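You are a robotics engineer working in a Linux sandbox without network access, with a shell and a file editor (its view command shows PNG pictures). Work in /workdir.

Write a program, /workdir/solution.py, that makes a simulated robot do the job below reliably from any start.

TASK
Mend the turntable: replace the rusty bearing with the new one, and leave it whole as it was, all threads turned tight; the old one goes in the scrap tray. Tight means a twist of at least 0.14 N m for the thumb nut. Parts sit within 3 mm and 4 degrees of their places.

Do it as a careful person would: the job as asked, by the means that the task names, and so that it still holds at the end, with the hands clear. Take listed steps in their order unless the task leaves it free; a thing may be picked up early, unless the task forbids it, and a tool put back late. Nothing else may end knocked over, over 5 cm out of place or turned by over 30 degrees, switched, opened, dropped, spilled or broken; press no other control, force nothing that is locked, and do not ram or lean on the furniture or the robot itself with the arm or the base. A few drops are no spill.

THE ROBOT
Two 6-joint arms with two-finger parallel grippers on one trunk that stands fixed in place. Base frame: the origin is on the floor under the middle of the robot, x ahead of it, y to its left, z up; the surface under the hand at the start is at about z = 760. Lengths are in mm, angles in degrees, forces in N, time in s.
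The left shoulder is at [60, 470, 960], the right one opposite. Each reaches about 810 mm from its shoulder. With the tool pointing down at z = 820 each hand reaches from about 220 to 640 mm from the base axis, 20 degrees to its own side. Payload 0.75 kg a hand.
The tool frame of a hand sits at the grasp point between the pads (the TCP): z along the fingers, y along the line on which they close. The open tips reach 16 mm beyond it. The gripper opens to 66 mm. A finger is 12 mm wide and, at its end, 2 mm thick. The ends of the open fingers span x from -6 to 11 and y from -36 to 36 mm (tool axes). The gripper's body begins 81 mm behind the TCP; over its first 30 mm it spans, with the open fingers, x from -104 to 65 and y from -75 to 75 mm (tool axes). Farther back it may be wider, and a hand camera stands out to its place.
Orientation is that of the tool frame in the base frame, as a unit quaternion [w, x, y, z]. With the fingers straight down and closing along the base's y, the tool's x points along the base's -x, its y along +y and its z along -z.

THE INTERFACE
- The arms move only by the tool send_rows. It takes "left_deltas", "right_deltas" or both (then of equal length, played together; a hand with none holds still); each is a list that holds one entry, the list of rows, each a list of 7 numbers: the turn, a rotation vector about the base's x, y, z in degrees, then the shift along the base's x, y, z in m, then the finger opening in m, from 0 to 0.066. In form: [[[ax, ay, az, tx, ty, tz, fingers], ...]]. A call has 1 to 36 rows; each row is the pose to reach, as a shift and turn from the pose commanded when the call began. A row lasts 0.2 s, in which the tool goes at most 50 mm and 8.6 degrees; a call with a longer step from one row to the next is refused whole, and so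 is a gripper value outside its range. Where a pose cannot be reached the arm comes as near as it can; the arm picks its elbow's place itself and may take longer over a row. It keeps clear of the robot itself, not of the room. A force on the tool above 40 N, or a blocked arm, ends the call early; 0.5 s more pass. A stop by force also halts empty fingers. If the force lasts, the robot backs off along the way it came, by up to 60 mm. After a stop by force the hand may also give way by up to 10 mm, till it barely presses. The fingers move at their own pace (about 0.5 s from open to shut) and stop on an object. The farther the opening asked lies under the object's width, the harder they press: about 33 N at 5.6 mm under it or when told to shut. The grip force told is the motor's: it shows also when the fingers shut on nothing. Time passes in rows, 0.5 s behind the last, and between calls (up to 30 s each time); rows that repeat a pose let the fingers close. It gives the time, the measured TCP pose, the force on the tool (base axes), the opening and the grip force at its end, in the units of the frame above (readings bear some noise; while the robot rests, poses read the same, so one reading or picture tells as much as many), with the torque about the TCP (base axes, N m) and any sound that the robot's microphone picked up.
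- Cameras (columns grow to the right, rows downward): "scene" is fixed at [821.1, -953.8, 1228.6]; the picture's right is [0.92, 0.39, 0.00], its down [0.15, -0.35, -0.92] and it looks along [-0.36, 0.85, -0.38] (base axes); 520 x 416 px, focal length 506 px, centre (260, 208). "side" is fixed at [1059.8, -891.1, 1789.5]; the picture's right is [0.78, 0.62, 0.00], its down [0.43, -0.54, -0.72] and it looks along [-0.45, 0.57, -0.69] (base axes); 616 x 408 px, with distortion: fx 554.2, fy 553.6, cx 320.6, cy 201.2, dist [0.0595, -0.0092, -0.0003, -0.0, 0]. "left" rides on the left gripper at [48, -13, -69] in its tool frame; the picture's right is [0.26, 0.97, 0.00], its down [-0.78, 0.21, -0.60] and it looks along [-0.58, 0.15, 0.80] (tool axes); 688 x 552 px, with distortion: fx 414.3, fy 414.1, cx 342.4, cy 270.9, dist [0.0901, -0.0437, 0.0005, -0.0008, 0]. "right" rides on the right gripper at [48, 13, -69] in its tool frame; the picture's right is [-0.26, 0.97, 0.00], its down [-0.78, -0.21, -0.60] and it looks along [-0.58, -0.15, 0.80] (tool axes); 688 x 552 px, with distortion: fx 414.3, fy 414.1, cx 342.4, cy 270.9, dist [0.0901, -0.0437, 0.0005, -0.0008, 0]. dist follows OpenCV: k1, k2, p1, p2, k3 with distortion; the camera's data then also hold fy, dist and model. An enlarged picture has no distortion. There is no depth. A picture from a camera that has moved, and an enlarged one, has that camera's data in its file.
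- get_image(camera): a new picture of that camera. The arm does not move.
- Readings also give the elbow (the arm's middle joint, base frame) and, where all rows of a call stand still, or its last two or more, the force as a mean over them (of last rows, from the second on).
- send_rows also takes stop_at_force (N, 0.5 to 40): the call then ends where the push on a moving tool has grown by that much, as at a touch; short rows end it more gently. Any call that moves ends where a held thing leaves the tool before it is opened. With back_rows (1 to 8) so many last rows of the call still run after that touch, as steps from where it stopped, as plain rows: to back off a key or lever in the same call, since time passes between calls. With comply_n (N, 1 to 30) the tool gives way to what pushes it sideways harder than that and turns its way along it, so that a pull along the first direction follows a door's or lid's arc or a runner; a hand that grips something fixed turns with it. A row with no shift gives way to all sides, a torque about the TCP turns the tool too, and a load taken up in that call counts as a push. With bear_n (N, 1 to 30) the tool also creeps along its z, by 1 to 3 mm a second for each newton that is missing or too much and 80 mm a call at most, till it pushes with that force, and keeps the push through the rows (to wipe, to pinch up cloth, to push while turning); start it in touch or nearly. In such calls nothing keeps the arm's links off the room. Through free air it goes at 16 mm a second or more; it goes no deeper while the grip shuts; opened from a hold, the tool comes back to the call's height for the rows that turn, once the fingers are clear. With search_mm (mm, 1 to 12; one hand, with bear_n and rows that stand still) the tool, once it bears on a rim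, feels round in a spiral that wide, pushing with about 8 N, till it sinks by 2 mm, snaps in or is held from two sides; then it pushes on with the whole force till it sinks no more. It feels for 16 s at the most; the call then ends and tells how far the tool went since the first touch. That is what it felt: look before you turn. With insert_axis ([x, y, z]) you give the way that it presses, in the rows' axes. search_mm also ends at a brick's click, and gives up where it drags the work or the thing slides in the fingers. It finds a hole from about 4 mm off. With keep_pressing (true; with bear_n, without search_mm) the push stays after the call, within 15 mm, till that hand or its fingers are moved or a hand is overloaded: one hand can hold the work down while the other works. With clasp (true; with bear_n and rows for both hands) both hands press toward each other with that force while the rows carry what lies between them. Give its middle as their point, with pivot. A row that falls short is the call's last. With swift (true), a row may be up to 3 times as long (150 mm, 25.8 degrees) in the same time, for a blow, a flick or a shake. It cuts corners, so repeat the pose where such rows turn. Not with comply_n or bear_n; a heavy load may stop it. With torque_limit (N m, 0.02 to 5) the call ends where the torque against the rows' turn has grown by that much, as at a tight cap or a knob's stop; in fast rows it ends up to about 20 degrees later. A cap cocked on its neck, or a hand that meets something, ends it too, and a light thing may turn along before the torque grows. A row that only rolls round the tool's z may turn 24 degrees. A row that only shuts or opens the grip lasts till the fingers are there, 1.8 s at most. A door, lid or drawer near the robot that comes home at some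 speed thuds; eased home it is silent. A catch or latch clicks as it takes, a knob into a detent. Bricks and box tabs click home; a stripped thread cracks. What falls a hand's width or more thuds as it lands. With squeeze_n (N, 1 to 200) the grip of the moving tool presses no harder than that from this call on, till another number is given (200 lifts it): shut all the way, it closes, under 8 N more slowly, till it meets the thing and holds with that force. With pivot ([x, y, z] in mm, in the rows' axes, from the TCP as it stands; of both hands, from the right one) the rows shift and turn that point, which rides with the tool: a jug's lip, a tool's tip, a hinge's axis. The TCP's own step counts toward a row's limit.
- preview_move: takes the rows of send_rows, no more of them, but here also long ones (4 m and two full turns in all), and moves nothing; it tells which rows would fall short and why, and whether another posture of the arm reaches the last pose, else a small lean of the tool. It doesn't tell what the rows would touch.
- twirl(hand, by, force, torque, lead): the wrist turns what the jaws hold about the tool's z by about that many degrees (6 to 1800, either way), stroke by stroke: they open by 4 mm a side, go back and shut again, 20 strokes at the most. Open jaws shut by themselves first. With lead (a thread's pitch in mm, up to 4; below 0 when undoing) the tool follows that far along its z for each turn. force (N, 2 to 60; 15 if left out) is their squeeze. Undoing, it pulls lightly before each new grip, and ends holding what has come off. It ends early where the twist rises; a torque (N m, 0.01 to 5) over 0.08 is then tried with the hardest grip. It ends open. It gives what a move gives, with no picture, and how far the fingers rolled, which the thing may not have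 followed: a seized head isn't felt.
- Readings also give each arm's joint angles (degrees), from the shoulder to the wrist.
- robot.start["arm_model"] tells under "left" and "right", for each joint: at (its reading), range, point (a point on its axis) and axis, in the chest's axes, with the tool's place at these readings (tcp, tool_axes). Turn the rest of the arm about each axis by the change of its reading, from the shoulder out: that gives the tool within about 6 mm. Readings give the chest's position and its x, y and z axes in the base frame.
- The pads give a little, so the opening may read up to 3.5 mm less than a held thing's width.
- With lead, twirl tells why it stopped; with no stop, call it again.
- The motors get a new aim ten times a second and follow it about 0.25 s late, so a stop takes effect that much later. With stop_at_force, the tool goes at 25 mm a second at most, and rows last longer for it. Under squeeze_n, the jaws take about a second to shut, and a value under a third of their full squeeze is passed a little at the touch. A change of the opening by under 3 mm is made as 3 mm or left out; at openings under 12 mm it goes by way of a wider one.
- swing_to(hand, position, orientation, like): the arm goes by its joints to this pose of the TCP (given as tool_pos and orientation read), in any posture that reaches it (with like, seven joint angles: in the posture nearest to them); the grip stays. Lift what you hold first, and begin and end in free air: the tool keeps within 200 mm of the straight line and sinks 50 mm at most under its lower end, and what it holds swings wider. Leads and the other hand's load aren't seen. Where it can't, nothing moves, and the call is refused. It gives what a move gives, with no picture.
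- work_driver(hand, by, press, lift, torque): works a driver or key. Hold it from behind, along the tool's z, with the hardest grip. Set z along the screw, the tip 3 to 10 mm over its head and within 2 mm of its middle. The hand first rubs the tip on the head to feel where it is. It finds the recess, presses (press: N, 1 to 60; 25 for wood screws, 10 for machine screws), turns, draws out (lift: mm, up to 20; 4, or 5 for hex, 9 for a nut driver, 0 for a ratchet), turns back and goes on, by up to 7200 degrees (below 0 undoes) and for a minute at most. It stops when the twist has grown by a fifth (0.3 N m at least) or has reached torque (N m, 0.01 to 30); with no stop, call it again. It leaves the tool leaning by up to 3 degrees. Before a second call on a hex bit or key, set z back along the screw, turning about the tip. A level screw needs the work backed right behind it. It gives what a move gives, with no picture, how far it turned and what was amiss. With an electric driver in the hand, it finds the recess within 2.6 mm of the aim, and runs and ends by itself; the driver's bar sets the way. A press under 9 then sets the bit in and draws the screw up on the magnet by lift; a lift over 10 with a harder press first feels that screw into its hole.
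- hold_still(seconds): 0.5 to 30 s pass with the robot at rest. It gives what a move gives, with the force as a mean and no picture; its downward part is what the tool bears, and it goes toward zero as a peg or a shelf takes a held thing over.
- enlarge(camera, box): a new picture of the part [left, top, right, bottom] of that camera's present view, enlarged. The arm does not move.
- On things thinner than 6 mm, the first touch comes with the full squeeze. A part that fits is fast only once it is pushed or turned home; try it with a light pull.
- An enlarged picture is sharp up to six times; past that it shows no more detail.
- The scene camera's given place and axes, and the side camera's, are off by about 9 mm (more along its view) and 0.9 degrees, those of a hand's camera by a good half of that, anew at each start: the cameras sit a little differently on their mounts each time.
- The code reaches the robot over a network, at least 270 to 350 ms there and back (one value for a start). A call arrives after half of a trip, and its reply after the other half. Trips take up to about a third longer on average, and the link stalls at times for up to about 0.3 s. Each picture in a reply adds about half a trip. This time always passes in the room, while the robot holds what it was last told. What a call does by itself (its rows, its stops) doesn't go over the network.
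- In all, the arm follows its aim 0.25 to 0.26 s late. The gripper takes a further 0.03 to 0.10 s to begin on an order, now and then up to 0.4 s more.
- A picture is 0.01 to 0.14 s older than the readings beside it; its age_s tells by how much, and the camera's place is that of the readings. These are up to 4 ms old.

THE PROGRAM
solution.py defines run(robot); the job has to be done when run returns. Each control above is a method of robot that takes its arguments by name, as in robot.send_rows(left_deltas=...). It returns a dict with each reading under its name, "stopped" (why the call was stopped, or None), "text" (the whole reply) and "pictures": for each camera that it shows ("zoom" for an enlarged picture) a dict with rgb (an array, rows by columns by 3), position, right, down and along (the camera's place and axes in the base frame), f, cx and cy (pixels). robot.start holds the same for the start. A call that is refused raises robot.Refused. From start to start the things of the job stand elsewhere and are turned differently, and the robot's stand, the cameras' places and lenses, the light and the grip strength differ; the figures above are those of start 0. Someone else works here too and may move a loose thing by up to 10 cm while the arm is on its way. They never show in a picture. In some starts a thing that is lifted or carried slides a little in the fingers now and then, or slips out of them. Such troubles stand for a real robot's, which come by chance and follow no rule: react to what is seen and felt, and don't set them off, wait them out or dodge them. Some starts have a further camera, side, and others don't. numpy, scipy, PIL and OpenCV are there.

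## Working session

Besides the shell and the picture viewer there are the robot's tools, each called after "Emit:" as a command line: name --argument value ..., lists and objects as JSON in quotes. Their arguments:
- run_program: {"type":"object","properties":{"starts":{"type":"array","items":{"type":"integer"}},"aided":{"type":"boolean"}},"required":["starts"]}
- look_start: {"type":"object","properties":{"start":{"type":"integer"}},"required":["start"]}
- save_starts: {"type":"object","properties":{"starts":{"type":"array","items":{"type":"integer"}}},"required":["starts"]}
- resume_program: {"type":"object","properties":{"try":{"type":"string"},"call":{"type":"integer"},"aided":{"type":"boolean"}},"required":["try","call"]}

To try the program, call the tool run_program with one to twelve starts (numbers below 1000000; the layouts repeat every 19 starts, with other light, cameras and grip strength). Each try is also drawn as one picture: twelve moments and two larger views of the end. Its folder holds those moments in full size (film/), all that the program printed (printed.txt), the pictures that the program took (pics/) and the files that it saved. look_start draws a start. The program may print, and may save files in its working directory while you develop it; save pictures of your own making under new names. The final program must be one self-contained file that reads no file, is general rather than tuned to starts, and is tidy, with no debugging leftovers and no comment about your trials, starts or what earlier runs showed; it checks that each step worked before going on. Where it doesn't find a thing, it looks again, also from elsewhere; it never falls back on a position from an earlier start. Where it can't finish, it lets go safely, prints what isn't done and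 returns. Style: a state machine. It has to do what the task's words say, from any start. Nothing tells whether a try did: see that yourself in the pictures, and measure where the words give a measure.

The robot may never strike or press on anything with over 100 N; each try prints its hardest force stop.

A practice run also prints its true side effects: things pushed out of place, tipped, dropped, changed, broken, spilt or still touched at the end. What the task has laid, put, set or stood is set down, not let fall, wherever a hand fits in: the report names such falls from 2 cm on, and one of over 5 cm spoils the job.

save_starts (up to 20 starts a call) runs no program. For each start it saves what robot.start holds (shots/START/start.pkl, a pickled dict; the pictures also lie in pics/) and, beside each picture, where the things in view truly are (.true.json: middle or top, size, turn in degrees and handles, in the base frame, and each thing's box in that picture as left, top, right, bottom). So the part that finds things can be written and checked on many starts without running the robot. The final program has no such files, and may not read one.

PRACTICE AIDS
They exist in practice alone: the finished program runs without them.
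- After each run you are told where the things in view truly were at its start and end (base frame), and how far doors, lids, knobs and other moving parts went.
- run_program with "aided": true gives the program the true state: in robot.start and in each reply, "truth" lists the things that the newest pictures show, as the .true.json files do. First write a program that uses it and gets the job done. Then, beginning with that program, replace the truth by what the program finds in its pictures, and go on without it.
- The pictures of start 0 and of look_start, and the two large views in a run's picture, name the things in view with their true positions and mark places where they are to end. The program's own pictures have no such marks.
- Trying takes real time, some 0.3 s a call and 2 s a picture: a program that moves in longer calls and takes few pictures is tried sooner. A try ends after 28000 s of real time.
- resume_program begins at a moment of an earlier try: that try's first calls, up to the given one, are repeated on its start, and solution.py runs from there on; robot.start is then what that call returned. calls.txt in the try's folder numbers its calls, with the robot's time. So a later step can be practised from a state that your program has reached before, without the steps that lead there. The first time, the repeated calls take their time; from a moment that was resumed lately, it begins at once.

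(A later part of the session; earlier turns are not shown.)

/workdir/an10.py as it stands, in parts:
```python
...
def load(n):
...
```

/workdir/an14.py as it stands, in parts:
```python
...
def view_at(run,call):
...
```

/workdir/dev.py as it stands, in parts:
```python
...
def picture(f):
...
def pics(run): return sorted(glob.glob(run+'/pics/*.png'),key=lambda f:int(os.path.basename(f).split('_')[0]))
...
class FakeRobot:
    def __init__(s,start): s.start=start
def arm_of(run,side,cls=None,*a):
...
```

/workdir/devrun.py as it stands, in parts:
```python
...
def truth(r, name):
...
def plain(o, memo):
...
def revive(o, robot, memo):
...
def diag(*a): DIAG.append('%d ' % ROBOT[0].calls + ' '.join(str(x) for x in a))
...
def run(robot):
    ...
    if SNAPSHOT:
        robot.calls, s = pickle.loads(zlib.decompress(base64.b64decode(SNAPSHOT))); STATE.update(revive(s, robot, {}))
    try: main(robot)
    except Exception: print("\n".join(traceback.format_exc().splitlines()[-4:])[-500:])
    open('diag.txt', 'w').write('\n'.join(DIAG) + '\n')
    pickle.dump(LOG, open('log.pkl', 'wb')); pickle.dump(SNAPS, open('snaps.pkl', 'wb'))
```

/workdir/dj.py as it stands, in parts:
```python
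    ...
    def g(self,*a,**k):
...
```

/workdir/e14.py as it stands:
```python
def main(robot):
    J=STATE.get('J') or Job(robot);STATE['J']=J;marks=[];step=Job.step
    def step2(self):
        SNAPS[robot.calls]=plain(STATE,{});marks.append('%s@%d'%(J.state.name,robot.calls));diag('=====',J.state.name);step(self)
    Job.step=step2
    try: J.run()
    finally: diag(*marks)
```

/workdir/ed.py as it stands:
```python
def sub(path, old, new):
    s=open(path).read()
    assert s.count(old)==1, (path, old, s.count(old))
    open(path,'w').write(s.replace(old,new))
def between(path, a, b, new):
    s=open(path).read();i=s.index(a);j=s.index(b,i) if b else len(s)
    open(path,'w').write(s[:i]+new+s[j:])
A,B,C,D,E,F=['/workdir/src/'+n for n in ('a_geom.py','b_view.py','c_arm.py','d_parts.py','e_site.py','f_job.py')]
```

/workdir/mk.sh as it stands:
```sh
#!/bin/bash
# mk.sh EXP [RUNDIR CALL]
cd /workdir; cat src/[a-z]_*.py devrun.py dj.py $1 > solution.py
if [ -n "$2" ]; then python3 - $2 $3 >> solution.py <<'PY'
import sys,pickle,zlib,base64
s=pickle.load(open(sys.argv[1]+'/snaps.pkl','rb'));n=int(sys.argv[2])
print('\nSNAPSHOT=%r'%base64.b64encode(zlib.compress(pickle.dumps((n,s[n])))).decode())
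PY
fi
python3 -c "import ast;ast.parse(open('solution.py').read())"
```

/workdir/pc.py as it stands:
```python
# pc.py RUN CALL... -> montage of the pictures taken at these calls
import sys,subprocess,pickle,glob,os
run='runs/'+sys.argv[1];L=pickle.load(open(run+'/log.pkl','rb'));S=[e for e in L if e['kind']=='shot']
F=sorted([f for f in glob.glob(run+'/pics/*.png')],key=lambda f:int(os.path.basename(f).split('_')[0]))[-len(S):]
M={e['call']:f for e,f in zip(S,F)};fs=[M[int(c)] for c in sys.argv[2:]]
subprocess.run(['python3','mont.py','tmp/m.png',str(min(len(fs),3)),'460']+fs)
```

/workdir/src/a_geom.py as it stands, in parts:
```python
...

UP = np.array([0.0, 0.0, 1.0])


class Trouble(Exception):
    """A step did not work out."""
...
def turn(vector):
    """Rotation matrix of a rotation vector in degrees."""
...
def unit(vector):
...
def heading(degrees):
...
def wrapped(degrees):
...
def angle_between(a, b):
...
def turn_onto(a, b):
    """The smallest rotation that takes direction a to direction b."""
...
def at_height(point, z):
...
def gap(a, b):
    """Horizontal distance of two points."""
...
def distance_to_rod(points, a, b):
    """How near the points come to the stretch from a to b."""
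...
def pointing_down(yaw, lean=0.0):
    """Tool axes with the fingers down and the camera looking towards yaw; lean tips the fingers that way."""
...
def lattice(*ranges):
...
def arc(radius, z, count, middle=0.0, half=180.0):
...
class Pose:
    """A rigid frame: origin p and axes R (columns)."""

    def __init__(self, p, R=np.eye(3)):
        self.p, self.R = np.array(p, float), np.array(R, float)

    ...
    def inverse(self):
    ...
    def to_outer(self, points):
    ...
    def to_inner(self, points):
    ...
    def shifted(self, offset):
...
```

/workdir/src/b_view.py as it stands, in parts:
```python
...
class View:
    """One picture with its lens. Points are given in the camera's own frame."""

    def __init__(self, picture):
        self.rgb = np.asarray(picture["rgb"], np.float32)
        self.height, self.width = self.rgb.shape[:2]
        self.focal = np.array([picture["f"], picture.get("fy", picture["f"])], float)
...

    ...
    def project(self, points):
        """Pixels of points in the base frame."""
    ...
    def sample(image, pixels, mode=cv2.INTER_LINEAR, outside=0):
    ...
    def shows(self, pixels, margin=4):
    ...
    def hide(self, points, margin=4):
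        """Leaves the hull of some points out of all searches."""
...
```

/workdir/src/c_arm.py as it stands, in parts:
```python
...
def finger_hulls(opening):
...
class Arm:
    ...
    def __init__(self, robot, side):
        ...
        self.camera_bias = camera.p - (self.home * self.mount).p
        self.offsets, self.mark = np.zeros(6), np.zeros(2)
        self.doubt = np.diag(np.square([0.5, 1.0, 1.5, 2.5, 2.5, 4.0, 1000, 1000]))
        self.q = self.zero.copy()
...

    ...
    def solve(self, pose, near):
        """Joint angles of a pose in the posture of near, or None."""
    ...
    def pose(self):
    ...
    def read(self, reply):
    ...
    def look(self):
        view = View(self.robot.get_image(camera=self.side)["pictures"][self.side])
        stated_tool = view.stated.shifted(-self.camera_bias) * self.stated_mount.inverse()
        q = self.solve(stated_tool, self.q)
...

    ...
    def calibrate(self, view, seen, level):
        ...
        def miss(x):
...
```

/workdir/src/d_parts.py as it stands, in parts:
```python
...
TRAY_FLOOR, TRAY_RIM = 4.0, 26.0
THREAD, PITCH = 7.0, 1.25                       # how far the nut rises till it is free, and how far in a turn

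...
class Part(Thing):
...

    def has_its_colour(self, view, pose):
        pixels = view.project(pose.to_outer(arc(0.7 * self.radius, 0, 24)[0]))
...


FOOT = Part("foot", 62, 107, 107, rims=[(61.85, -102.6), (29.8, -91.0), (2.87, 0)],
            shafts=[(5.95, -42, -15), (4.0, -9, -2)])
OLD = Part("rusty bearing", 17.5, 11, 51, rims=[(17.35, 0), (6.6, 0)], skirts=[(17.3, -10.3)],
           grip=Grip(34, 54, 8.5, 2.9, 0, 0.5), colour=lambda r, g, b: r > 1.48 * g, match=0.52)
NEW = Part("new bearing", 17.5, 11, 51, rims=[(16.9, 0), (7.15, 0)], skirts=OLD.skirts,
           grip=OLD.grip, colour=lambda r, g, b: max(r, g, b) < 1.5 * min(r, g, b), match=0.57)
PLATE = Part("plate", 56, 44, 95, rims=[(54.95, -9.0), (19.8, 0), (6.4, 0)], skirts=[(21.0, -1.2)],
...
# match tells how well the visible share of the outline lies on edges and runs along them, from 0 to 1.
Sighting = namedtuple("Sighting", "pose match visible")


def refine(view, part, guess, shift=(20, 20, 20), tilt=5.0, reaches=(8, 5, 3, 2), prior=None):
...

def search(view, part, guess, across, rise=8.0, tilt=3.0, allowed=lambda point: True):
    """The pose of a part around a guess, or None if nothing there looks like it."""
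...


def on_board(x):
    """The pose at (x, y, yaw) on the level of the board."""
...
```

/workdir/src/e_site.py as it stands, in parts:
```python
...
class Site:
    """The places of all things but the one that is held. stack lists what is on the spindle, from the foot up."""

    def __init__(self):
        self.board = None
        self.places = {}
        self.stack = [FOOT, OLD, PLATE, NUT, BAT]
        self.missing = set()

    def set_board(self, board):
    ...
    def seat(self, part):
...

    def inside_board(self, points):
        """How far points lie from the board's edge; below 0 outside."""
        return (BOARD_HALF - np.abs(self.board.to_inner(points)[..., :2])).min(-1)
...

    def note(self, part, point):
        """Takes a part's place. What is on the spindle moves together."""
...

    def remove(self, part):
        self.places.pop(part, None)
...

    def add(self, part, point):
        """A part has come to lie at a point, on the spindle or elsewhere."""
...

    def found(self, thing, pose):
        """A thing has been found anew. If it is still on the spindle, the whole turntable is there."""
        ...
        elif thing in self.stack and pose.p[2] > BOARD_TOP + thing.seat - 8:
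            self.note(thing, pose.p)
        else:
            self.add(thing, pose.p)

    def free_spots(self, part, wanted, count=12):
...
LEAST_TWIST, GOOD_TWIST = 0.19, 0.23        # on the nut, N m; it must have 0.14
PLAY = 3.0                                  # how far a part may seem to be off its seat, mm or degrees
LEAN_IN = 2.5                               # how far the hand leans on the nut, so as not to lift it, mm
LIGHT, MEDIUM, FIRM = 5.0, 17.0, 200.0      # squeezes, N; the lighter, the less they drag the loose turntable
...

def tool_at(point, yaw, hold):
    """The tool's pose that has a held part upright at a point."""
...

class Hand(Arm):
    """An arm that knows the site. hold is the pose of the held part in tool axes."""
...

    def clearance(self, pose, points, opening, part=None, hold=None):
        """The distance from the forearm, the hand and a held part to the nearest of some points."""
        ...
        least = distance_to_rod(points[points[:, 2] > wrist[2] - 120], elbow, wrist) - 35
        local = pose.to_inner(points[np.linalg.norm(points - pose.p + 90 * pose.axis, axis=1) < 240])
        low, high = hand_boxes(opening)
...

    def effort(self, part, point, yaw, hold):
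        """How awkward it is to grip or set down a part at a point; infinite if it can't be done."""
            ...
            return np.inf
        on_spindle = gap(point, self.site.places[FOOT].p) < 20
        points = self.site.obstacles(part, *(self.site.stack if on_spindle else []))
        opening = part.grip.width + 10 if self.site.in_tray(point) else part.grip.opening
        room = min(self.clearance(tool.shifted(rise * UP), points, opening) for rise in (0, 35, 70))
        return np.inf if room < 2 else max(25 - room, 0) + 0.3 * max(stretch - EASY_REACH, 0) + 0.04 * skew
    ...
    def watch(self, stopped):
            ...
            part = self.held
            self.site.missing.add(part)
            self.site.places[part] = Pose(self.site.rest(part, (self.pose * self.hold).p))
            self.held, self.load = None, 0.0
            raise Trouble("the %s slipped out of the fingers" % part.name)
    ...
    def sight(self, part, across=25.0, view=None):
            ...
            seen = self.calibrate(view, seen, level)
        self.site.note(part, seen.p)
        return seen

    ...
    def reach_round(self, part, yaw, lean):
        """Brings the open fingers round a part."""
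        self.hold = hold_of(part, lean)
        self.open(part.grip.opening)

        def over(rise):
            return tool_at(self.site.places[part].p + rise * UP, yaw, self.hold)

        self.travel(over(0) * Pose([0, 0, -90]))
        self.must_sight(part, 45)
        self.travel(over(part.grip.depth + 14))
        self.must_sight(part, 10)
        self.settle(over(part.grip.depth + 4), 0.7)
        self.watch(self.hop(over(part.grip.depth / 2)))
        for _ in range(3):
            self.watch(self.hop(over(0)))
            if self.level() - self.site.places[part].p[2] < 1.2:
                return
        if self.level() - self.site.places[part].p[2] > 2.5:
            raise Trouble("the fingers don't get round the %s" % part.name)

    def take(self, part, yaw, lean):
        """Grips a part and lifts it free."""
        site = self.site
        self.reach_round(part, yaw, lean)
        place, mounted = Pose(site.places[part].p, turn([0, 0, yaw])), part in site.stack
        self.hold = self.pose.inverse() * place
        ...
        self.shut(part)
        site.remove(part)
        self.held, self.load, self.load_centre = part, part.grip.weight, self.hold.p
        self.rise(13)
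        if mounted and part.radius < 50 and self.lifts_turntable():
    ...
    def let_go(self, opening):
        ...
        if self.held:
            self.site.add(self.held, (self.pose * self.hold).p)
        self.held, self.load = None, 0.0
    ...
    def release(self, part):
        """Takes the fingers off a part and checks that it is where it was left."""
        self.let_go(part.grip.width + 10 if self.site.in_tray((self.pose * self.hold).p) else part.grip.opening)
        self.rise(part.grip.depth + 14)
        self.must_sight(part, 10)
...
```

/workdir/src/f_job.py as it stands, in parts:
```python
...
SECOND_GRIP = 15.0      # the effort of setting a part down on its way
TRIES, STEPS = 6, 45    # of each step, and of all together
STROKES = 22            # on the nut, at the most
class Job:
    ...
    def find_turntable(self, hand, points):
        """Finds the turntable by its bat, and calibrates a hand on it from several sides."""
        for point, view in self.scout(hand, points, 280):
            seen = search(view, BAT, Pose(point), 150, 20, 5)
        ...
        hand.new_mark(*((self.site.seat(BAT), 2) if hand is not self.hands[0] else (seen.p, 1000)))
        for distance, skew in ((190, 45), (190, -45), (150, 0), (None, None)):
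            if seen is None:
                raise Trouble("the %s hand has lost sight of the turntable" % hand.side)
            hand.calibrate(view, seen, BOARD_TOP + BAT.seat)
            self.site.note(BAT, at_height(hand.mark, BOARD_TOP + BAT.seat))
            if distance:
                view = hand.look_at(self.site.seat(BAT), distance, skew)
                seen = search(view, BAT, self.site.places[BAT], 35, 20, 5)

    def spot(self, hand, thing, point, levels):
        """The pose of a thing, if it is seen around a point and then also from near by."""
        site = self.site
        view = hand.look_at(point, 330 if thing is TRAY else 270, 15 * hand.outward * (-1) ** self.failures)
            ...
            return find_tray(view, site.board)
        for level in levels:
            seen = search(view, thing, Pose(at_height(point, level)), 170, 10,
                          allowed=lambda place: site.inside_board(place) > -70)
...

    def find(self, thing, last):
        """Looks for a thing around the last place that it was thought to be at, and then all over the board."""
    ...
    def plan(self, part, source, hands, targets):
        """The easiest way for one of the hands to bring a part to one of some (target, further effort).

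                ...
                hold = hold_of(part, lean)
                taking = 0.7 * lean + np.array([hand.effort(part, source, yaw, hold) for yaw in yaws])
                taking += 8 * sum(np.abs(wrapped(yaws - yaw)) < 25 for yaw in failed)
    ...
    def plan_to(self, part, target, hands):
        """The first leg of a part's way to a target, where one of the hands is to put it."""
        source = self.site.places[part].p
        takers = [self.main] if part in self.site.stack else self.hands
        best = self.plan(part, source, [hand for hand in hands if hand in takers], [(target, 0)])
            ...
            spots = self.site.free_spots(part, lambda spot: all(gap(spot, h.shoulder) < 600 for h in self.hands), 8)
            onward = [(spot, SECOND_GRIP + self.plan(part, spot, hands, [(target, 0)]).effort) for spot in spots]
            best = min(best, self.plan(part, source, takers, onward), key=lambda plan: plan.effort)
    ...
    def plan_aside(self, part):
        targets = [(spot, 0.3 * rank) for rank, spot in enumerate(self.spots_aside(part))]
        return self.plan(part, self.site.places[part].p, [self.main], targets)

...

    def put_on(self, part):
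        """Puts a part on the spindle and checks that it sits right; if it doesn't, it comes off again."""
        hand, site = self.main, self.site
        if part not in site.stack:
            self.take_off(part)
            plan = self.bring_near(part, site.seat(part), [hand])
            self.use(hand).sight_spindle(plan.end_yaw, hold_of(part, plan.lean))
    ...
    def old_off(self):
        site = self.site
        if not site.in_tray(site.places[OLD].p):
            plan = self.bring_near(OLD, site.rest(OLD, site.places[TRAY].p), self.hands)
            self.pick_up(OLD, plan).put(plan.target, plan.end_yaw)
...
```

```bash
cd /workdir && cat > an27.py <<'EOF'
# colours of parts at logged sightings/holds (top ring), and of the board around, per run
import sys,glob,re,collections
exec(open('an14.py').read().split("if __name__")[0]);cv2.setNumThreads(1)
from multiprocessing import Pool
P={p.name:p for p in (FOOT,OLD,NEW,PLATE,NUT,BAT)}
def work(run):
    L=pickle.load(open(run+'/log.pkl','rb'));S=[e for e in L if e['kind']=='shot'];F=pics(run)[-len(S):];FF={s['call']:(f,s) for s,f in zip(S,F)};E={e['call']:e for e in L if e['kind']=='pic'};out=[]
    A=lambda s:np.array(s.split(),float);last={}
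    for l in open(run+'/diag.txt'):
        m=re.match(r'(\d+) (sight) (\w+) (.*?) \[(.*?)\] ax \[(.*?)\] d \[(.*?)\]',l)
        n=re.match(r'(\d+) (sight) (\w+) (.*?) NONE',l)
        if m and np.abs(A(m[7])).max()<32: c=int(m[1]);part=P[m[4]];g=Pose(A(m[5]));last[part]=g;side=m[3]
        elif n and '041' in run: c=int(n[1]);part=P[n[4]];g=last[part];side=n[3]
        else: continue
        if part in(FOOT,PLATE): continue
        e=E[c];v=View(picture(FF[c][0]));v.pose=Pose(*e['cam']);M=Pose(*e['mount'])
        for h in finger_hulls(e['w']): v.hide(M.to_inner(h))
        px=v.project(g.to_outer(arc(0.7*part.radius,0,24)[0]));col=v.sample(v.rgb,px)[v.shows(px)]+5
        if len(col): out.append((part.name,run[5:8]+'_'+run.split('start')[1],c,side,col,g.p[2]))
    return out
with Pool(2) as p: R=sum(p.map(work,sorted(glob.glob('runs/03[1345-7]_*')+glob.glob('runs/041*')),1),[])
pickle.dump(R,open('tmp/cols.pkl','wb'))
for r in R:
    if r[1].startswith('041') and r[0].startswith('rus'): m=np.median(r[4],0);print(r[2],r[3],m.round(),(m[0]/m[1]).round(2),(m[0]/m[2]).round(2),len(r[4]))
def show(n,f,lab,rev=False):
    S=sorted([(f(*np.median(r[4],0)),r[1],r[2],np.median(r[4],0).astype(int)) for r in R if r[0]==n],key=lambda x:x[0],reverse=rev)
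    print(n,lab,len(S),'med %.2f'%S[len(S)//2][0],*['%.2f@%s/%d%s'%x for x in S[:7]])
show('rusty bearing',lambda r,g,b:r/g,'r/g');show('rusty bearing',lambda r,g,b:r/b,'r/b')
show('new bearing',lambda r,g,b:max(r,g,b)/min(r,g,b),'max/min',True)
show('thumb nut',lambda r,g,b:g*g/r/b if b<130 else 9,'gg/rb');show('wooden bat',lambda r,g,b:r/b,'r/b')
EOF
python3 an27.py
```

```text
223 left [124.  82.  47.] 1.51 2.66 24
225 left [105.  76.  43.] 1.38 2.45 24
243 left [120.  88.  49.] 1.37 2.46 24
252 left [110.  72.  40.] 1.53 2.75 24
254 left [101.  65.  38.] 1.54 2.67 24
280 left [112.  68.  39.] 1.64 2.9 24
284 right [164.  88.  45.] 1.85 3.63 24
286 right [114.  60.  31.] 1.91 3.71 24
309 right [115.  60.  32.] 1.92 3.6 24
rusty bearing r/g 203 med 1.81 1.37@041_75/243[119  87  48] 1.38@041_75/225[105  76  43] 1.50@036_48/224[132  88  48] 1.51@041_75/223[123  81  46] 1.52@034_40/205[128  84  47] 1.52@034_58/208[124  82  41] 1.52@031_31/218[132  87  45]
rusty bearing r/b 203 med 3.38 2.45@041_75/225[105  76  43] 2.46@041_75/243[119  87  48] 2.59@034_45/205[123  81  47] 2.66@041_75/223[123  81  46] 2.67@034_40/203[148  92  55] 2.67@041_75/254[100  65  37] 2.68@034_40/205[128  84  47]
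new bearing max/min 172 med 1.05 1.40@031_35/328[120  96  85] 1.32@036_53/329[89 79 67] 1.19@031_36/288[149 140 126] 1.19@031_36/315[154 144 130] 1.19@031_36/274[174 163 147] 1.18@031_36/338[174 163 147] 1.18@031_36/326[157 148 133]
thumb nut gg/rb 1008 med 2.36 1.67@031_30/154[205 187 102] 1.68@034_44/150[82 64 29] 1.75@031_30/156[209 185  93] 1.76@036_68/159[206 205 116] 1.76@031_32/146[259 242 128] 1.77@034_47/99[250 224 114] 1.77@036_69/80[259 242 127]
wooden bat r/b 232 med 2.05 1.66@041_75/559[132 108  79] 1.66@041_75/50[126 103  75] 1.68@041_75/74[128 104  76] 1.69@041_75/48[116  94  68] 1.69@041_75/531[139 115  82] 1.70@041_75/533[120  98  70] 1.71@041_75/563[112  91  65]
```

```bash
cd /workdir && cat > an28.py <<'EOF'
import sys,glob,re,collections
exec(open('an14.py').read().split("if __name__")[0]);cv2.setNumThreads(1)
from multiprocessing import Pool
R=pickle.load(open('tmp/cols.pkl','rb'))
ch=lambda c:100*np.log(np.array([c[0]/c[1],c[2]/c[1]]))
def work(run):
    L=pickle.load(open(run+'/log.pkl','rb'));S=[e for e in L if e['kind']=='shot'];F=pics(run)[-len(S):];FF={s['call']:(f,s) for s,f in zip(S,F)};E={e['call']:e for e in L if e['kind']=='pic'}
    T={t['name']:t for t in L[0]['r'].get('truth') or []};name=run[5:8]+'_'+run.split('start')[1];out={}
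    if 'repair board' not in T: return name,None
    b=on_board([*T['repair board']['centre'][:2],T['repair board']['yaw']+90]);pts=b.to_outer(lattice(np.arange(-110,111,10),np.arange(-280,281,10),[0]))
    for side in('left','right'):
        B=[];Fi=[]
        for c,e in list(E.items()):
            if e['side']!=side or len(B)>7: continue
            v=View(picture(FF[c][0]));v.pose=Pose(*e['cam']);M=Pose(*e['mount'])
            for h in finger_hulls(e['w']): v.hide(M.to_inner(h))
            px=v.project(pts);col=v.sample(v.rgb,px)[v.shows(px)]+5
            if len(col)>200: B.append(np.median(ch(col.T),1))
            Fi.append(ch(np.median(v.rgb[v.hidden>0],0)+5))
        out[side]=dict(board=np.median(B,0),bsd=np.std(B,0),finger=np.median(Fi,0))
        for n in('rusty bearing','new bearing','thumb nut','wooden bat'):
            x=[ch(np.median(r[4],0)) for r in R if r[0]==n and r[1]==name and r[3]==side]
            if x: out[side][n]=np.median(x,0)
    return name,out
with Pool(2) as p: O=p.map(work,sorted(glob.glob('runs/03[1345-7]_*')+glob.glob('runs/041*')),1)
pickle.dump(O,open('tmp/cast.pkl','wb'))
O=[(n,s,o[s]) for n,o in O if o for s in o]
print('board',np.array([o['board'] for _,_,o in O]).mean(0),np.array([o['board'] for _,_,o in O]).std(0),'within',np.array([o['bsd'] for _,_,o in O]).mean(0))
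for k in('finger','rusty bearing','new bearing','thumb nut','wooden bat'):
    X=np.array([[o[k],o['board'],o['finger']] for _,_,o in O if k in o]);print(k,len(X),'mean',X[:,0].mean(0),'sd',X[:,0].std(0),'sd - board',(X[:,0]-X[:,1]).std(0),'sd - finger',(X[:,0]-X[:,2]).std(0))
for n,s,o in O:
    if n.startswith('041'): print(n,s,o)
EOF
python3 an28.py
```

```text
board [ 25.01 -40.12] [3.92 4.33] within [3.04 0.68]
finger 72 mean [  7.76 -11.92] sd [4.2  5.01] sd - board [1.97 1.29] sd - finger [0. 0.]
rusty bearing 65 mean [ 57.61 -63.01] sd [6.12 7.09] sd - board [3.98 4.24] sd - finger [4.64 4.41]
new bearing 41 mean [-0.23 -1.56] sd [3.19 3.69] sd - board [1.6  2.12] sd - finger [1.72 2.46]
thumb nut 36 mean [ 14.79 -85.82] sd [ 7.91 21.06] sd - board [ 7.6  20.55] sd - finger [ 8.14 20.79]
wooden bat 36 mean [ 31.32 -40.91] sd [3.65 4.26] sd - board [0.71 0.73] sd - finger [1.15 1.28]
041_75 left {'board': array([ 13.59, -32.09], dtype=float32), 'bsd': array([3.3 , 0.54], dtype=float32), 'finger': array([-4.43, -2.9 ], dtype=float32), 'rusty bearing': array([ 41.85, -57.03], dtype=float32), 'new bearing': array([-10.02,   4.7 ], dtype=float32), 'thumb nut': array([ 10.23, -91.26], dtype=float32), 'wooden bat': array([ 19.98, -32.1 ], dtype=float32)}
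041_75 right {'board': array([ 29.94, -40.46], dtype=float32), 'bsd': array([2.54, 1.01], dtype=float32), 'finger': array([ 10.11, -11.16], dtype=float32), 'rusty bearing': array([ 64.51, -66.61], dtype=float32)}
```

```bash
cd /workdir && cat > tmp/edit3.py <<'EOF'
from ed import *
sub(B, '''    def __init__(self, picture):
        self.rgb = np.asarray(picture["rgb"], np.float32)
''', '''    def __init__(self, picture, balance=1.0):
        self.rgb = np.asarray(np.multiply(picture["rgb"], balance), np.float32)
''')
sub(C, '''        view = View(self.robot.get_image(camera=self.side)["pictures"][self.side])
''', '''        view = View(self.robot.get_image(camera=self.side)["pictures"][self.side], self.balance)
''')
sub(C, '''        self.offsets, self.mark = np.zeros(6), np.zeros(2)
''', '''        self.balance = np.ones(3)
        self.offsets, self.mark = np.zeros(6), np.zeros(2)
''')
between(D, '''    def has_its_colour(''', '''FOOT = Part''', '''    def colour_in(self, view, pose):
        """The red, green and blue that the top shows at a pose, or None if it is hidden."""
        pixels = view.project(pose.to_outer(arc(0.7 * self.radius, 0, 24)[0]))
        colours = view.sample(view.rgb, pixels)[view.shows(pixels)] + 5
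        return np.median(colours, 0) if len(colours) else None

    def has_its_colour(self, view, pose):
        colour = self.colour_in(view, pose)
        return self.colour is None or colour is not None and self.colour(*colour)


''')
sub(D, '''lambda r, g, b: r > 1.48 * g''', '''lambda r, g, b: r > 1.3 * g and r > 2.3 * b''')
sub(D, '''max(r, g, b) < 1.5 * min(r, g, b)''', '''max(r, g, b) < 1.6 * min(r, g, b)''')
sub(D, '''THREAD, PITCH =''', '''BAT_WOOD = np.array([1.37, 1.0, 0.665])         # the bat's red, green and blue without a camera's colour cast
THREAD, PITCH =''')
sub(F, '''                seen = search(view, BAT, self.site.places[BAT], 35, 20, 5)
''', '''                seen = search(view, BAT, self.site.places[BAT], 35, 20, 5)
        wood = BAT.colour_in(view, seen)
        hand.balance *= BAT_WOOD * wood[1] / wood
''')
sub(F, '''        """Finds the turntable by its bat, and calibrates a hand on it from several sides."""
''', '''        """Finds the turntable by its bat, and calibrates a hand's joints and its camera's colours on it."""
''')
sub(F, '''        for distance, skew in ((190, 45), (190, -45), (150, 0), (None, None)):
            if seen is None:
                raise Trouble("the %s hand has lost sight of the turntable" % hand.side)
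            hand.calibrate(view, seen, BOARD_TOP + BAT.seat)
''', '''        for distance, skew in ((190, 45), (190, -45), (150, 0), (None, None)):
            if seen is None:
                raise Trouble("the %s hand has lost sight of the turntable" % hand.side)
            seen = hand.calibrate(view, seen, BOARD_TOP + BAT.seat)
''')
# a part that fell is placed anew
sub(E, '''    """The places of all things but the one that is held. stack lists what is on the spindle, from the foot up."""
''', '''    """The places of all things but the one that is held.

    stack lists what is on the spindle, from the foot up. missing things have to be looked for, and fallen ones lie
    where they slipped out of the fingers.
    """
''')
sub(E, '''        self.missing = set()
''', '''        self.missing, self.fallen = set(), set()
''')
sub(E, '''    def inside_board(self, points):
''', '''    def opening_for(self, part, point):
        """How far the fingers open round a part at a point."""
        return part.grip.width + 10 if self.in_tray(point) else part.grip.opening

    def inside_board(self, points):
''')
sub(E, '''        opening = part.grip.width + 10 if self.site.in_tray(point) else part.grip.opening
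''', '''        opening = self.site.opening_for(part, point)
''')
sub(E, '''        self.let_go(part.grip.width + 10 if self.site.in_tray((self.pose * self.hold).p) else part.grip.opening)
''', '''        self.let_go(self.site.opening_for(part, (self.pose * self.hold).p))
''')
sub(E, '''        self.hold = hold_of(part, lean)
        self.open(part.grip.opening)
''', '''        self.hold = hold_of(part, lean)
        self.open(self.site.opening_for(part, self.site.places[part].p))
''')
sub(E, '''            self.site.missing.add(part)
            self.site.places[part] = Pose(self.site.rest(''', '''            self.site.missing.add(part)
            self.site.fallen.add(part)
            self.site.places[part] = Pose(self.site.rest(''')
sub(E, '''        site.remove(part)
        self.held, self.load, self.load_centre''', '''        site.remove(part)
        site.fallen.discard(part)
        self.held, self.load, self.load_centre''')
sub(F, '''        if part not in site.stack:
            self.take_off(part)
''', '''        if part not in site.stack or self.must_place_anew(part):
            self.take_off(part)
''')
sub(F, '''        if not site.in_tray(site.places[OLD].p):
            plan = self.bring_near(''', '''        if not site.in_tray(site.places[OLD].p) or self.must_place_anew(OLD):
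            plan = self.bring_near(''')
sub(F, '''    def put_on(self, part):
''', '''    def must_place_anew(self, part):
        """A part that has fallen into its place is taken and set down properly, unless the fingers can't get at it."""
        return part in self.site.fallen and self.failures < TRIES - 2

    def put_on(self, part):
''')
sub(F, "TRIES, STEPS = 6, 45 ", "TRIES, STEPS = 8, 60 ")
EOF
PYTHONPATH=. python3 tmp/edit3.py; awk 'length>120{print FILENAME":"FNR": "length}' src/*.py; ./mk.sh e14.py
cat > an29.py <<'EOF'
# false candidates that pass the colour tests (features from an21/22)
exec(open('dev.py').read())
R=pickle.load(open('tmp/feat.pkl','rb'));O={n:o for n,o in pickle.load(open('tmp/cast.pkl','rb')) if o};print(R[0].keys())
for part in(OLD,NEW,NUT):
    out=[];miss=[]
    for r in R:
        if r['part']!=part.name or len(r['col'])==0 or r['vis']<.3: continue
        name=r['run'][5:8]+'_'+r['run'].split('start')[1];q=(r['sup']+r['ag'])/2
        if q<part.match: continue
        ok=part.colour(*np.median(r['col'],0))
        if ok and not r['true']: out.append((round(float(q),2),name,r['call'],np.median(r['col'],0).astype(int).tolist()))
        if not ok and r['true']: miss.append((round(float(q),2),name,r['call'],np.median(r['col'],0).astype(int).tolist()))
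    print(part.name,'false',len(out),sorted(out)[::-1][:8]);print('   missed',len(miss),sorted(miss)[::-1][:5])
EOF
python3 an29.py
```

```text
dict_keys(['run', 'call', 'part', 'true', 'sup', 'vis', 'ag', 'col', 'dist', 'tilt', 'p'])
rusty bearing false 3 [(0.54, '031_36', 569, [258, 197, 63]), (0.53, '031_36', 569, [258, 197, 63]), (0.52, '031_35', 496, [101, 69, 22])]
   missed 29 [(0.71, '034_42', 53, [164, 131, 49]), (0.7, '031_32', 28, [216, 171, 61]), (0.7, '027_7', 28, [259, 212, 82]), (0.69, '027_10', 76, [220, 188, 78]), (0.68, '031_30', 77, [205, 164, 65])]
new bearing false 0 []
   missed 14 [(0.61, '034_58', 400, [257, 233, 108]), (0.61, '027_7', 446, [249, 213, 93]), (0.6, '027_9', 553, [259, 237, 107]), (0.6, '027_9', 433, [237, 198, 78]), (0.6, '027_8', 652, [236, 210, 95])]
thumb nut false 0 []
   missed 0 []
```

```bash
cd /workdir && cat > e20.py <<'EOF'
# whole job; each part is let slip once right over its final place
def main(robot):
    J=STATE.get('J') or Job(robot);STATE['J']=J;marks=[];step=Job.step;drops=[]
    def step2(self):
        SNAPS[robot.calls]=plain(STATE,{});marks.append('%s@%d'%(J.state.name,robot.calls));diag('=====',J.state.name);step(self)
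    Job.step=step2
    def drop(self):
        part=self.held;drops.append(part);z=(self.pose*self.hold).p
        self.set_grip(min(part.grip.width+7,66),3);self.set_grip(0)
        print('DROP',part.name,z.round(),'@%d'%robot.calls);diag('DROP',part.name,z);self.watch(None)
    ch,de=Hand.check_hold,Hand.descend
    def ch2(self):
        ch(self)
        if self.held is OLD and OLD not in drops and self.site.in_tray(self.pose.p): drop(self)
    def de2(self,point,yaw,step=4.0):
        if self.held and self.held not in drops and J.state.name.endswith('_ON') and gap(point,self.site.seat(NUT))<5:
            if self.held is not NUT: de(self,at_height(point,self.level()-3),yaw)
            drop(self)
        return de(self,point,yaw,step)
    Hand.check_hold,Hand.descend=ch2,de2
    try: J.run()
    finally: diag(*marks)
EOF
./mk.sh e20.py
```

```text
(no output)
```

Emit:
run_program --starts '[75]' --aided true

```text
start 75: the program ran to its end; ended at 1128 s after 833 calls; force stops 0; side effects: none; picture: runs/042_start75/film.png
truly, at the start (base frame, mm): turntable foot middle [388.0, 110.0, 824.0], turned -68.0 degrees; new bearing middle [362.0, -85.0, 776.0], turned 141.0 degrees; turntable plate middle [388.0, 110.0, 843.0], turned -68.0 degrees; wooden bat middle [388.0, 110.0, 867.0], turned -68.0 degrees; thumb nut middle [388.0, 110.0, 872.0], turned -68.0 degrees; rusty bearing middle [388.0, 110.0, 816.0], turned -68.0 degrees; whirler scrap top [482.0, -65.0, 774.0], turned -88.0 degrees; repair board middle [413.0, 158.0, 778.0], turned -88.0 degrees; scrap tray middle [482.0, -65.0, 783.0], turned -88.0 degrees; painted plate middle [699.0, 82.0, 771.0], turned -90.0 degrees; phone middle [659.0, 383.0, 765.0], turned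 -126.0 degrees
truly, at the end (base frame, mm): turntable foot middle [389.0, 109.0, 824.0], turned -68.0 degrees; new bearing middle [389.0, 109.0, 816.0], turned 136.0 degrees; turntable plate middle [389.0, 109.0, 843.0], turned -62.0 degrees; wooden bat middle [390.0, 109.0, 867.0], turned -69.0 degrees; thumb nut middle [389.0, 109.0, 872.0], turned -27.0 degrees; rusty bearing middle [481.0, -65.0, 780.0], turned -71.0 degrees; whirler scrap top [483.0, -65.0, 774.0], turned -88.0 degrees; turntable leaflet middle [386.0, -430.0, 893.0], turned -87.0 degrees; repair board middle [413.0, 157.0, 778.0], turned -88.0 degrees
DROP rusty bearing [495. -71. 840.] @280
Trouble while trying to put the rusty bearing in the scrap tray: the rusty bearing slipped out of the fingers
DROP new bearing [412. 117. 887.] @343
Trouble while trying to fit the new bearing: the new bearing slipped out of the fingers
DROP plate [412. 116. 919.] @455
Trouble while trying to put the plate back: the plate slipped out of the fingers
Trouble while trying to put the plate back: the plate slipped out of the fingers
DROP thumb nut [413. 116. 894.] @609
DROP wooden bat [413. 115. 898.] @749
Trouble while trying to put the bat back: the wooden bat slipped out of the fingers
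The turntable is mended, with a twist of 0.24 N m on its thumb nut.
```

```bash
cd /workdir && cp -r src tmp/src_042 && python3 - <<'EOF'
exec(open('dev.py').read())
a=arm_of('runs/042_start75','left');print(a.limits,a.zero)
for lean in (-40,-20,0,20):
  for d in (250,350,450):
    p=at_height(a.shoulder+d*heading(-45),830);q=a.solve(Pose(p,pointing_down(-45,lean)),a.q);print(lean,d,q)
EOF
tail -1 runs/042_start75/diag.txt; grep -n "DROP" runs/037_start7*/diag.txt; tail -1 runs/037_start71/diag.txt;  tail -1 runs/037_start70/diag.txt
```

```text
[[-175.  175.]
 [-104.   70.]
 [   2.  178.]
 [-175.  175.]
 [-105.  126.]
 [-175.  175.]] [41.48 11.49 85.01  0.04 84.19 41.4 ]
-40 250 [ 45.    24.68 113.75  -0.    81.62  -0.05]
-40 350 [45.   38.66 86.74 -0.   94.65 -0.05]
-40 450 [ 45.    59.5   45.51  -0.   115.03  -0.06]
-20 250 [ 44.99  11.6  126.67  -0.    61.78  -0.05]
-20 350 [ 45.    25.64 102.84   0.    71.57  -0.05]
-20 450 [45.   42.14 72.38  0.   85.52 -0.05]
0 250 [ 44.99  -0.36 140.48  -0.    39.92  -0.05]
0 350 [ 44.99  14.3  119.03   0.    46.71  -0.05]
0 450 [45.   29.15 93.75  0.   57.15 -0.05]
20 250 [ 44.99  -8.95 154.54   0.    14.45  -0.05]
20 350 [ 44.99   6.48 134.56  -0.    19.01  -0.05]
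20 450 [ 45.    20.37 112.06  -0.    27.61  -0.05]
833 SURVEY@0 BAT_OFF@44 UNSCREW@79 NUT_OFF@161 PLATE_OFF@193 OLD_OFF@227 OLD_OFF@280 NEW_ON@317 NEW_ON@343 PLATE_ON@433 PLATE_ON@455 PLATE_ON@473 NUT_ON@590 TIGHTEN@635 BAT_ON@719 BAT_ON@749 CHECK@824
runs/037_start70/diag.txt:179:186 DROP thumb nut [316.33 298.24 917.69]
runs/037_start70/diag.txt:298:307 DROP new bearing [368.39 -48.16 934.55]
runs/037_start71/diag.txt:169:176 DROP thumb nut [363.16 306.82 891.08]
runs/037_start71/diag.txt:230:238 DROP rusty bearing [407.02 143.64 916.75]
runs/037_start71/diag.txt:325:334 DROP new bearing [442.71 -27.29 902.57]
runs/037_start71/diag.txt:405:417 DROP plate [445.23 174.85 973.49]
547 SURVEY@0 BAT_OFF@45 UNSCREW@76 NUT_OFF@161 NUT_OFF@176 PLATE_OFF@183 OLD_OFF@215 OLD_OFF@238 NEW_ON@313 NEW_ON@334 PLATE_ON@398 PLATE_ON@417 PLATE_ON@445 PLATE_ON@468 PLATE_ON@492 PLATE_ON@515
636 SURVEY@0 BAT_OFF@44 UNSCREW@75 NUT_OFF@169 NUT_OFF@186 PLATE_OFF@193 OLD_OFF@228 OLD_OFF@278 NEW_ON@285 NEW_ON@307 NEW_ON@331 PLATE_ON@390 NUT_ON@437 NUT_ON@449 TIGHTEN@493 BAT_ON@582 CHECK@627
```

```bash
cd /workdir && cat > tmp/edit4.py <<'EOF'
from ed import *
between(D, '''def search(view''', '''def on_board(''', '''def search(view, part, guess, across, rise=8.0, tilt=3.0, allowed=lambda point: True, slants=(LEVEL,)):
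    """The pose of a part around a guess, which is tried at each of some slants; None if nothing looks like it."""
    found = [refine(view, part, start, (50, 50, rise / 2), tilt, (10, 6, 4, 2, 2),
                    Pose(at_height(start.p, guess.p[2]), start.R))
             for slant in slants
             for start in candidates(view, part, Pose(guess.p, slant @ guess.R), across, rise, 4 + int(across / 25))]
    found = [s for s in found if s.match > part.match and s.visible > 0.3 and allowed(s.pose.p)
             and part.has_its_colour(view, s.pose)]
    return max(found, key=lambda s: s.match * s.visible ** 0.5).pose if found else None


''')
sub(D, '''Sighting = namedtuple("Sighting", "pose match visible")
''', '''Sighting = namedtuple("Sighting", "pose match visible")
SLANTS = [turn(angle * heading(way)) for angle, step in ((18, 60), (36, 30)) for way in range(0, 360, step)]
''')
sub(A, '''UP = np.array([0.0, 0.0, 1.0])
''', '''UP = np.array([0.0, 0.0, 1.0])
LEVEL = np.eye(3)
''')
sub(A, "def __init__(self, p, R=np.eye(3)):", "def __init__(self, p, R=LEVEL):")
between(E, '''    def note(self, part, point):''', '''    def remove(''', '''    def note(self, part, pose):
        """Takes a part's place: level, unless it clearly lies aslant. What is on the spindle moves together."""
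        aslant = angle_between(pose.axis, UP) > (PLAY if part.radius > 50 else 3 * PLAY)
        if part in self.stack and not aslant:
            for other in self.stack:
                level = self.places[other].p[2] if other in self.places else BOARD_TOP + other.seat
                self.places[other] = Pose(at_height(pose.p, level))
        self.places[part] = Pose(pose.p, turn_onto(UP, pose.axis) if aslant else LEVEL)
        self.missing.discard(part)

''')
between(E, '''    def add(self, part, point):''', '''    def found(''', '''    def add(self, part, pose):
        """A part has come to lie at a pose, on the spindle or elsewhere."""
        self.remove(part)
        self.note(part, pose)
        if gap(pose.p, self.places[FOOT].p) < 8:
            self.stack.append(part)

''')
sub(E, '''            self.note(thing, pose.p)
        else:
            self.add(thing, pose.p)
''', '''            self.note(thing, pose)
        else:
            self.add(thing, pose)
''')
sub(E, '''PLAY = 3.0                                  # how far a part may seem to be off its seat, mm or degrees
''', '')
sub(D, '''THREAD, PITCH =''', '''PLAY = 3.0                                      # how far a part may seem to be off its seat, mm or degrees
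THREAD, PITCH =''')
between(E, '''def tool_at(''', '''class Hand(''', '''def tool_at(point, yaw, hold, slant=LEVEL):
    """The tool's pose that has a held part at a point."""
    return Pose(point, slant @ turn([0, 0, yaw])) * hold.inverse()


''')
between(E, '''    def clearance(self''', '''        local = pose.to_inner(''', '''    def forearm(self, pose):
        """The places of the elbow and the wrist."""
        wrist = pose.p - WRIST_TO_TCP * pose.axis
        span = min(self.stretch(pose), UPPER_ARM + FOREARM)
        way, along = unit(wrist - self.shoulder), (span ** 2 + UPPER_ARM ** 2 - FOREARM ** 2) / (2 * span)
        across = np.sqrt(max(UPPER_ARM ** 2 - along ** 2, 0)) * unit(UP - way[2] * way)
        return self.shoulder + along * way + across, wrist

    def clearance(self, pose, points, opening, part=None, hold=None):
        """The distance from the forearm, the hand and a held part to the nearest of some points."""
        elbow, wrist = self.forearm(pose)
        least = distance_to_rod(points[points[:, 2] > wrist[2] - 120], elbow, wrist) - 35
''')
between(E, '''    def effort(self''', '''        on_spindle =''', '''    def effort(self, part, point, yaw, hold, slant=LEVEL):
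        """How awkward it is to grip or set down a part at a point; infinite if it can't be done."""
        tool = tool_at(point, yaw, hold, slant)
        skew = abs(wrapped(yaw - self.radial(tool.p)))
        stretch = max(self.stretch(tool), self.stretch(tool.shifted(110 * UP)) - 10)
        elbow, wrist = self.forearm(tool)
        bend = angle_between(wrist - elbow, tool.axis)
        if stretch > FULL_REACH or skew > 150 or not 20 < bend < 120 or angle_between(tool.axis, -UP) > 45:
            return np.inf
''')
sub(E, '''        self.site.note(part, seen.p)
''', '''        self.site.note(part, seen)
''')
between(E, '''        def over(rise):''', '''    def take(self''', '''        def over(rise):
            place = self.site.places[part]
            return tool_at(place.to_outer(rise * UP), yaw, self.hold, place.R)

        def way_left():
            return self.site.places[part].to_inner((self.pose * self.hold).p)[2]

        self.travel(over(0) * Pose([0, 0, -90]))
        self.must_sight(part, 45)
        self.travel(over(part.grip.depth + 14))
        self.must_sight(part, 10)
        self.settle(over(part.grip.depth + 4), 0.7)
        self.watch(self.hop(over(part.grip.depth / 2)))
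        for _ in range(3):
            self.watch(self.hop(over(0)))
            if way_left() < 1.2:
                return
        if way_left() > 2.5:
            raise Trouble("the fingers don't get round the %s" % part.name)

''')
sub(E, '''Pose(site.places[part].p, turn([0, 0, yaw])), part in site.stack''', '''site.places[part] * Pose([0, 0, 0], turn([0, 0, yaw])), part in site.stack''')
sub(E, '''self.site.add(self.held, (self.pose * self.hold).p)''', '''self.site.add(self.held, Pose((self.pose * self.hold).p))''')
sub(F, '''self.site.note(BAT, at_height(hand.mark, BOARD_TOP + BAT.seat))''', '''self.site.note(BAT, Pose(at_height(hand.mark, BOARD_TOP + BAT.seat)))''')
between(F, '''        for level in levels:
''', '''    def find(self''', '''        ways = [(level, 170, [LEVEL]) for level in levels]
        if thing in site.fallen:
            ways += [(level + 8, 90, SLANTS) for level in levels]
        for level, across, slants in ways:
            seen = search(view, thing, Pose(at_height(point, level)), across, 10, 3 if across > 90 else 10,
                          lambda place: site.inside_board(place) > -70, slants)
            if seen:
                site.places[thing] = seen
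                seen = search(hand.look_at(seen.p, 150), thing, seen, 15)
            if seen:
                return seen
        return None

''')
sub(F, '''np.array([hand.effort(part, source, yaw, hold) for yaw in yaws])''', '''np.array([hand.effort(part, source.p, yaw, hold, source.R) for yaw in yaws])''')
sub(F, '''        source = self.site.places[part].p
''', '''        source = self.site.places[part]
''')
sub(F, '''self.plan(part, spot, hands, [(target, 0)])''', '''self.plan(part, Pose(spot), hands, [(target, 0)])''')
sub(F, '''self.plan(part, self.site.places[part].p, [self.main], targets)''', '''self.plan(part, self.site.places[part], [self.main], targets)''')
sub(F, '''to bring a part to one of some (target, further effort).''', '''to bring a part from a pose to one of some (target, further effort).''')
EOF
PYTHONPATH=. python3 tmp/edit4.py; awk 'length>120{print FILENAME":"FNR": "length}' src/*.py
grep -n -E "^4(1[7-9]|[23][0-9]) " runs/037_start71/diag.txt | grep -v '>>' | sed 's/array//g' | cut -c1-140 | head -20; python3 pc.py 037_start71 $(python3 -c "
import pickle
L=pickle.load(open('runs/037_start71/log.pkl','rb'));print(*[e['call'] for e in L if e['kind']=='shot' and e['call']>417][:3])")
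```

```text
405:417 DROP plate [445.23 174.85 973.49]
406:417 ===== PLATE_ON
407:421  travel left [397.91 201.56 996.91] yaw -55 err [ 1.56 -0.19  1.69 -0.14 -0.62 -0.12]
408:423  travel left [240.37 160.65 878.49] yaw -17 err [ 0.78 -3.13  0.95 -0.59  0.48  0.05]
409:424      fits [('pla', 0.45, 1.0), ('pla', 0.44, 1.0), ('pla', 0.43, 1.0)]
410:427  travel left [477.6   21.19 883.6 ] yaw -47 err [ 1.03 -2.27  6.65 -0.72 -0.57 -0.17]
411:428      fits [('pla', 0.6, 0.81), ('pla', 0.59, 0.91), ('pla', 0.58, 0.82)]
412:429  travel left [507.82 157.31 952.91] yaw -51 err [-0.46 -0.73 -0.41 -0.07 -0.56 -0.1 ]
413:430      fits [('pla', 0.31, 1.0), ('pla', 0.28, 0.98), ('pla', 0.27, 1.0)]
414:431  travel left [350.01 310.07 952.91] yaw -46 err [ 3.48 -2.21  1.91 -0.38 -0.48 -0.41]
415:432      fits [('pla', 0.47, 0.42), ('pla', 0.44, 1.0), ('pla', 0.41, 0.42)]
416:433  travel left [494.77 308.45 952.91] yaw -37 err [-3.89 -0.95 -1.34 -0.01  0.   -0.06]
417:434      fits [('pla', 0.42, 0.86), ('pla', 0.42, 1.0), ('pla', 0.4, 0.83)]
418:435  travel left [ 150.  260. 1080.] yaw -45 err [ 0.47  1.11  0.22 -0.43 -0.31  0.2 ]
419:436  travel right [359.57 -81.14 952.91] yaw 47 err [-1.   -2.71 -0.3  -0.01 -0.17 -0.28]
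420:437      fits [('pla', 0.42, 0.92), ('pla', 0.41, 1.0), ('pla', 0.4, 1.0)]
421:439  travel right [ 434.74  -63.25 1009.82] yaw 12 err [-0.43 -1.16 -1.2  -0.01 -0.01  0.04]
```

View /workdir/tmp/m.png

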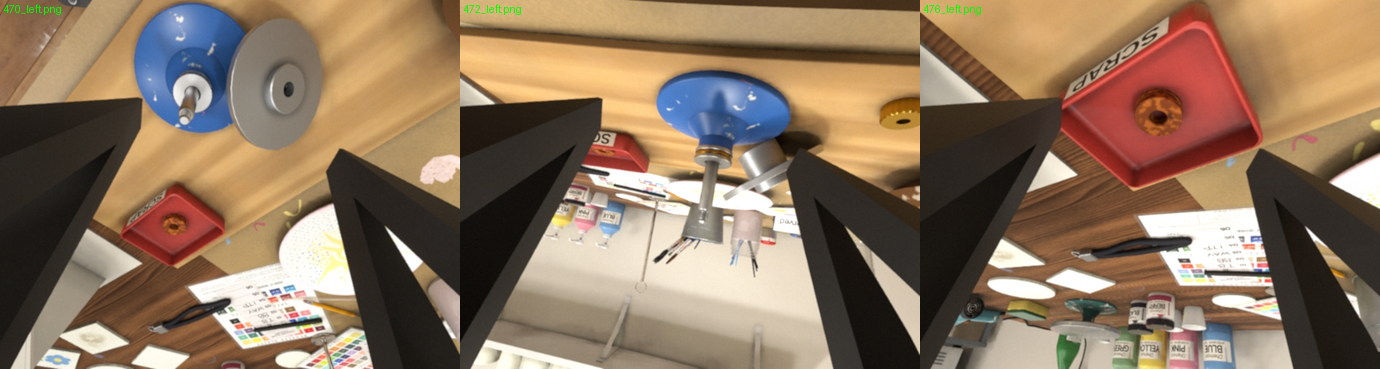

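```bash
cd /workdir && cat > tmp/edit5.py <<'EOF'
from ed import *
sub(E, '''        place, mounted = site.places[part] * Pose([0, 0, 0], turn([0, 0, yaw])), part in site.stack
''', '''        place, mounted = site.places[part] * Pose(np.zeros(3), turn([0, 0, yaw])), part in site.stack
''')
sub(F, '''        """The easiest way for one of the hands to bring a part from a pose to one of some (target, further effort).
''', '''        """The easiest way for one of the hands to bring a part from its pose to one of some (target, further effort).
''')
sub('/workdir/devrun.py', '''STATE.update(revive(s, robot, {}))
''', '''STATE.update(revive(s, robot, {}))
        J = STATE['J']; J.troubles = (Trouble, robot.Refused); J.__dict__.setdefault('twist', 0.0); J.site.__dict__.setdefault('fallen', set(J.site.missing))
        for h in J.hands: h.__dict__.setdefault('balance', np.ones(3))
''')
EOF
PYTHONPATH=. python3 tmp/edit5.py; python3 - <<'EOF'
import time
exec(open('an14.py').read().split("if __name__")[0])
v=view_at('runs/037_start71',422);print(v.truth['turntable plate'])
for tilt in(3,10):
  for z in (814+8,):
    t=time.time();s=search(v,PLATE,Pose([445,175,z]),90,10,tilt,slants=SLANTS);print(tilt,z,s and (s.p,np.degrees(s.axis),angle_between(s.axis,UP),refine(v,PLATE,s,reaches=(2,)).match),time.time()-t)
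EOF
```

```text
{'name': 'turntable plate', 'centre': [448.0, 192.0, 800.0], 'size': [112.0, 112.0, 44.0], 'yaw': -133.0, 'tilt': 38, 'foot_top_z': [738.0, 862.0]}
3 822 (array([458.69, 215.24, 818.46]), array([ 9.41, 34.2 , 44.99]), np.float64(38.25144976502235), np.float64(0.8091966987174246)) 3.364368200302124
10 822 (array([458.73, 215.29, 818.25]), array([ 9.42, 34.24, 44.96]), np.float64(38.30187868793174), np.float64(0.8200029614952011)) 3.3266265392303467
```

```bash
cd /workdir && cat > tmp/edit6.py <<'EOF'
from ed import *
sub(F, '''            seen = search(view, thing, Pose(at_height(point, level)), across, 10, 3 if across > 90 else 10,
                          lambda place: site.inside_board(place) > -70, slants)
''', '''            seen = search(view, thing, Pose(at_height(point, level)), across, 10, slants=slants,
                          allowed=lambda place: site.inside_board(place) > -70)
''')
sub(F, '''        """The pose of a thing, if it is seen around a point and then also from near by."""
''', '''        """The pose of a thing, if it is seen around a point and then also from near by. What fell may lie aslant."""
''')
EOF
PYTHONPATH=. python3 tmp/edit6.py; awk 'length>120{print FILENAME":"FNR": "length}' src/*.py; sed -i 's/^    J=STATE.get(.J.) or Job(robot);STATE\[.J.\]=J;marks=\[\];step=Job.step$/&/' e14.py; ./mk.sh e14.py runs/037_start71 417
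```

```text
(no output)
```

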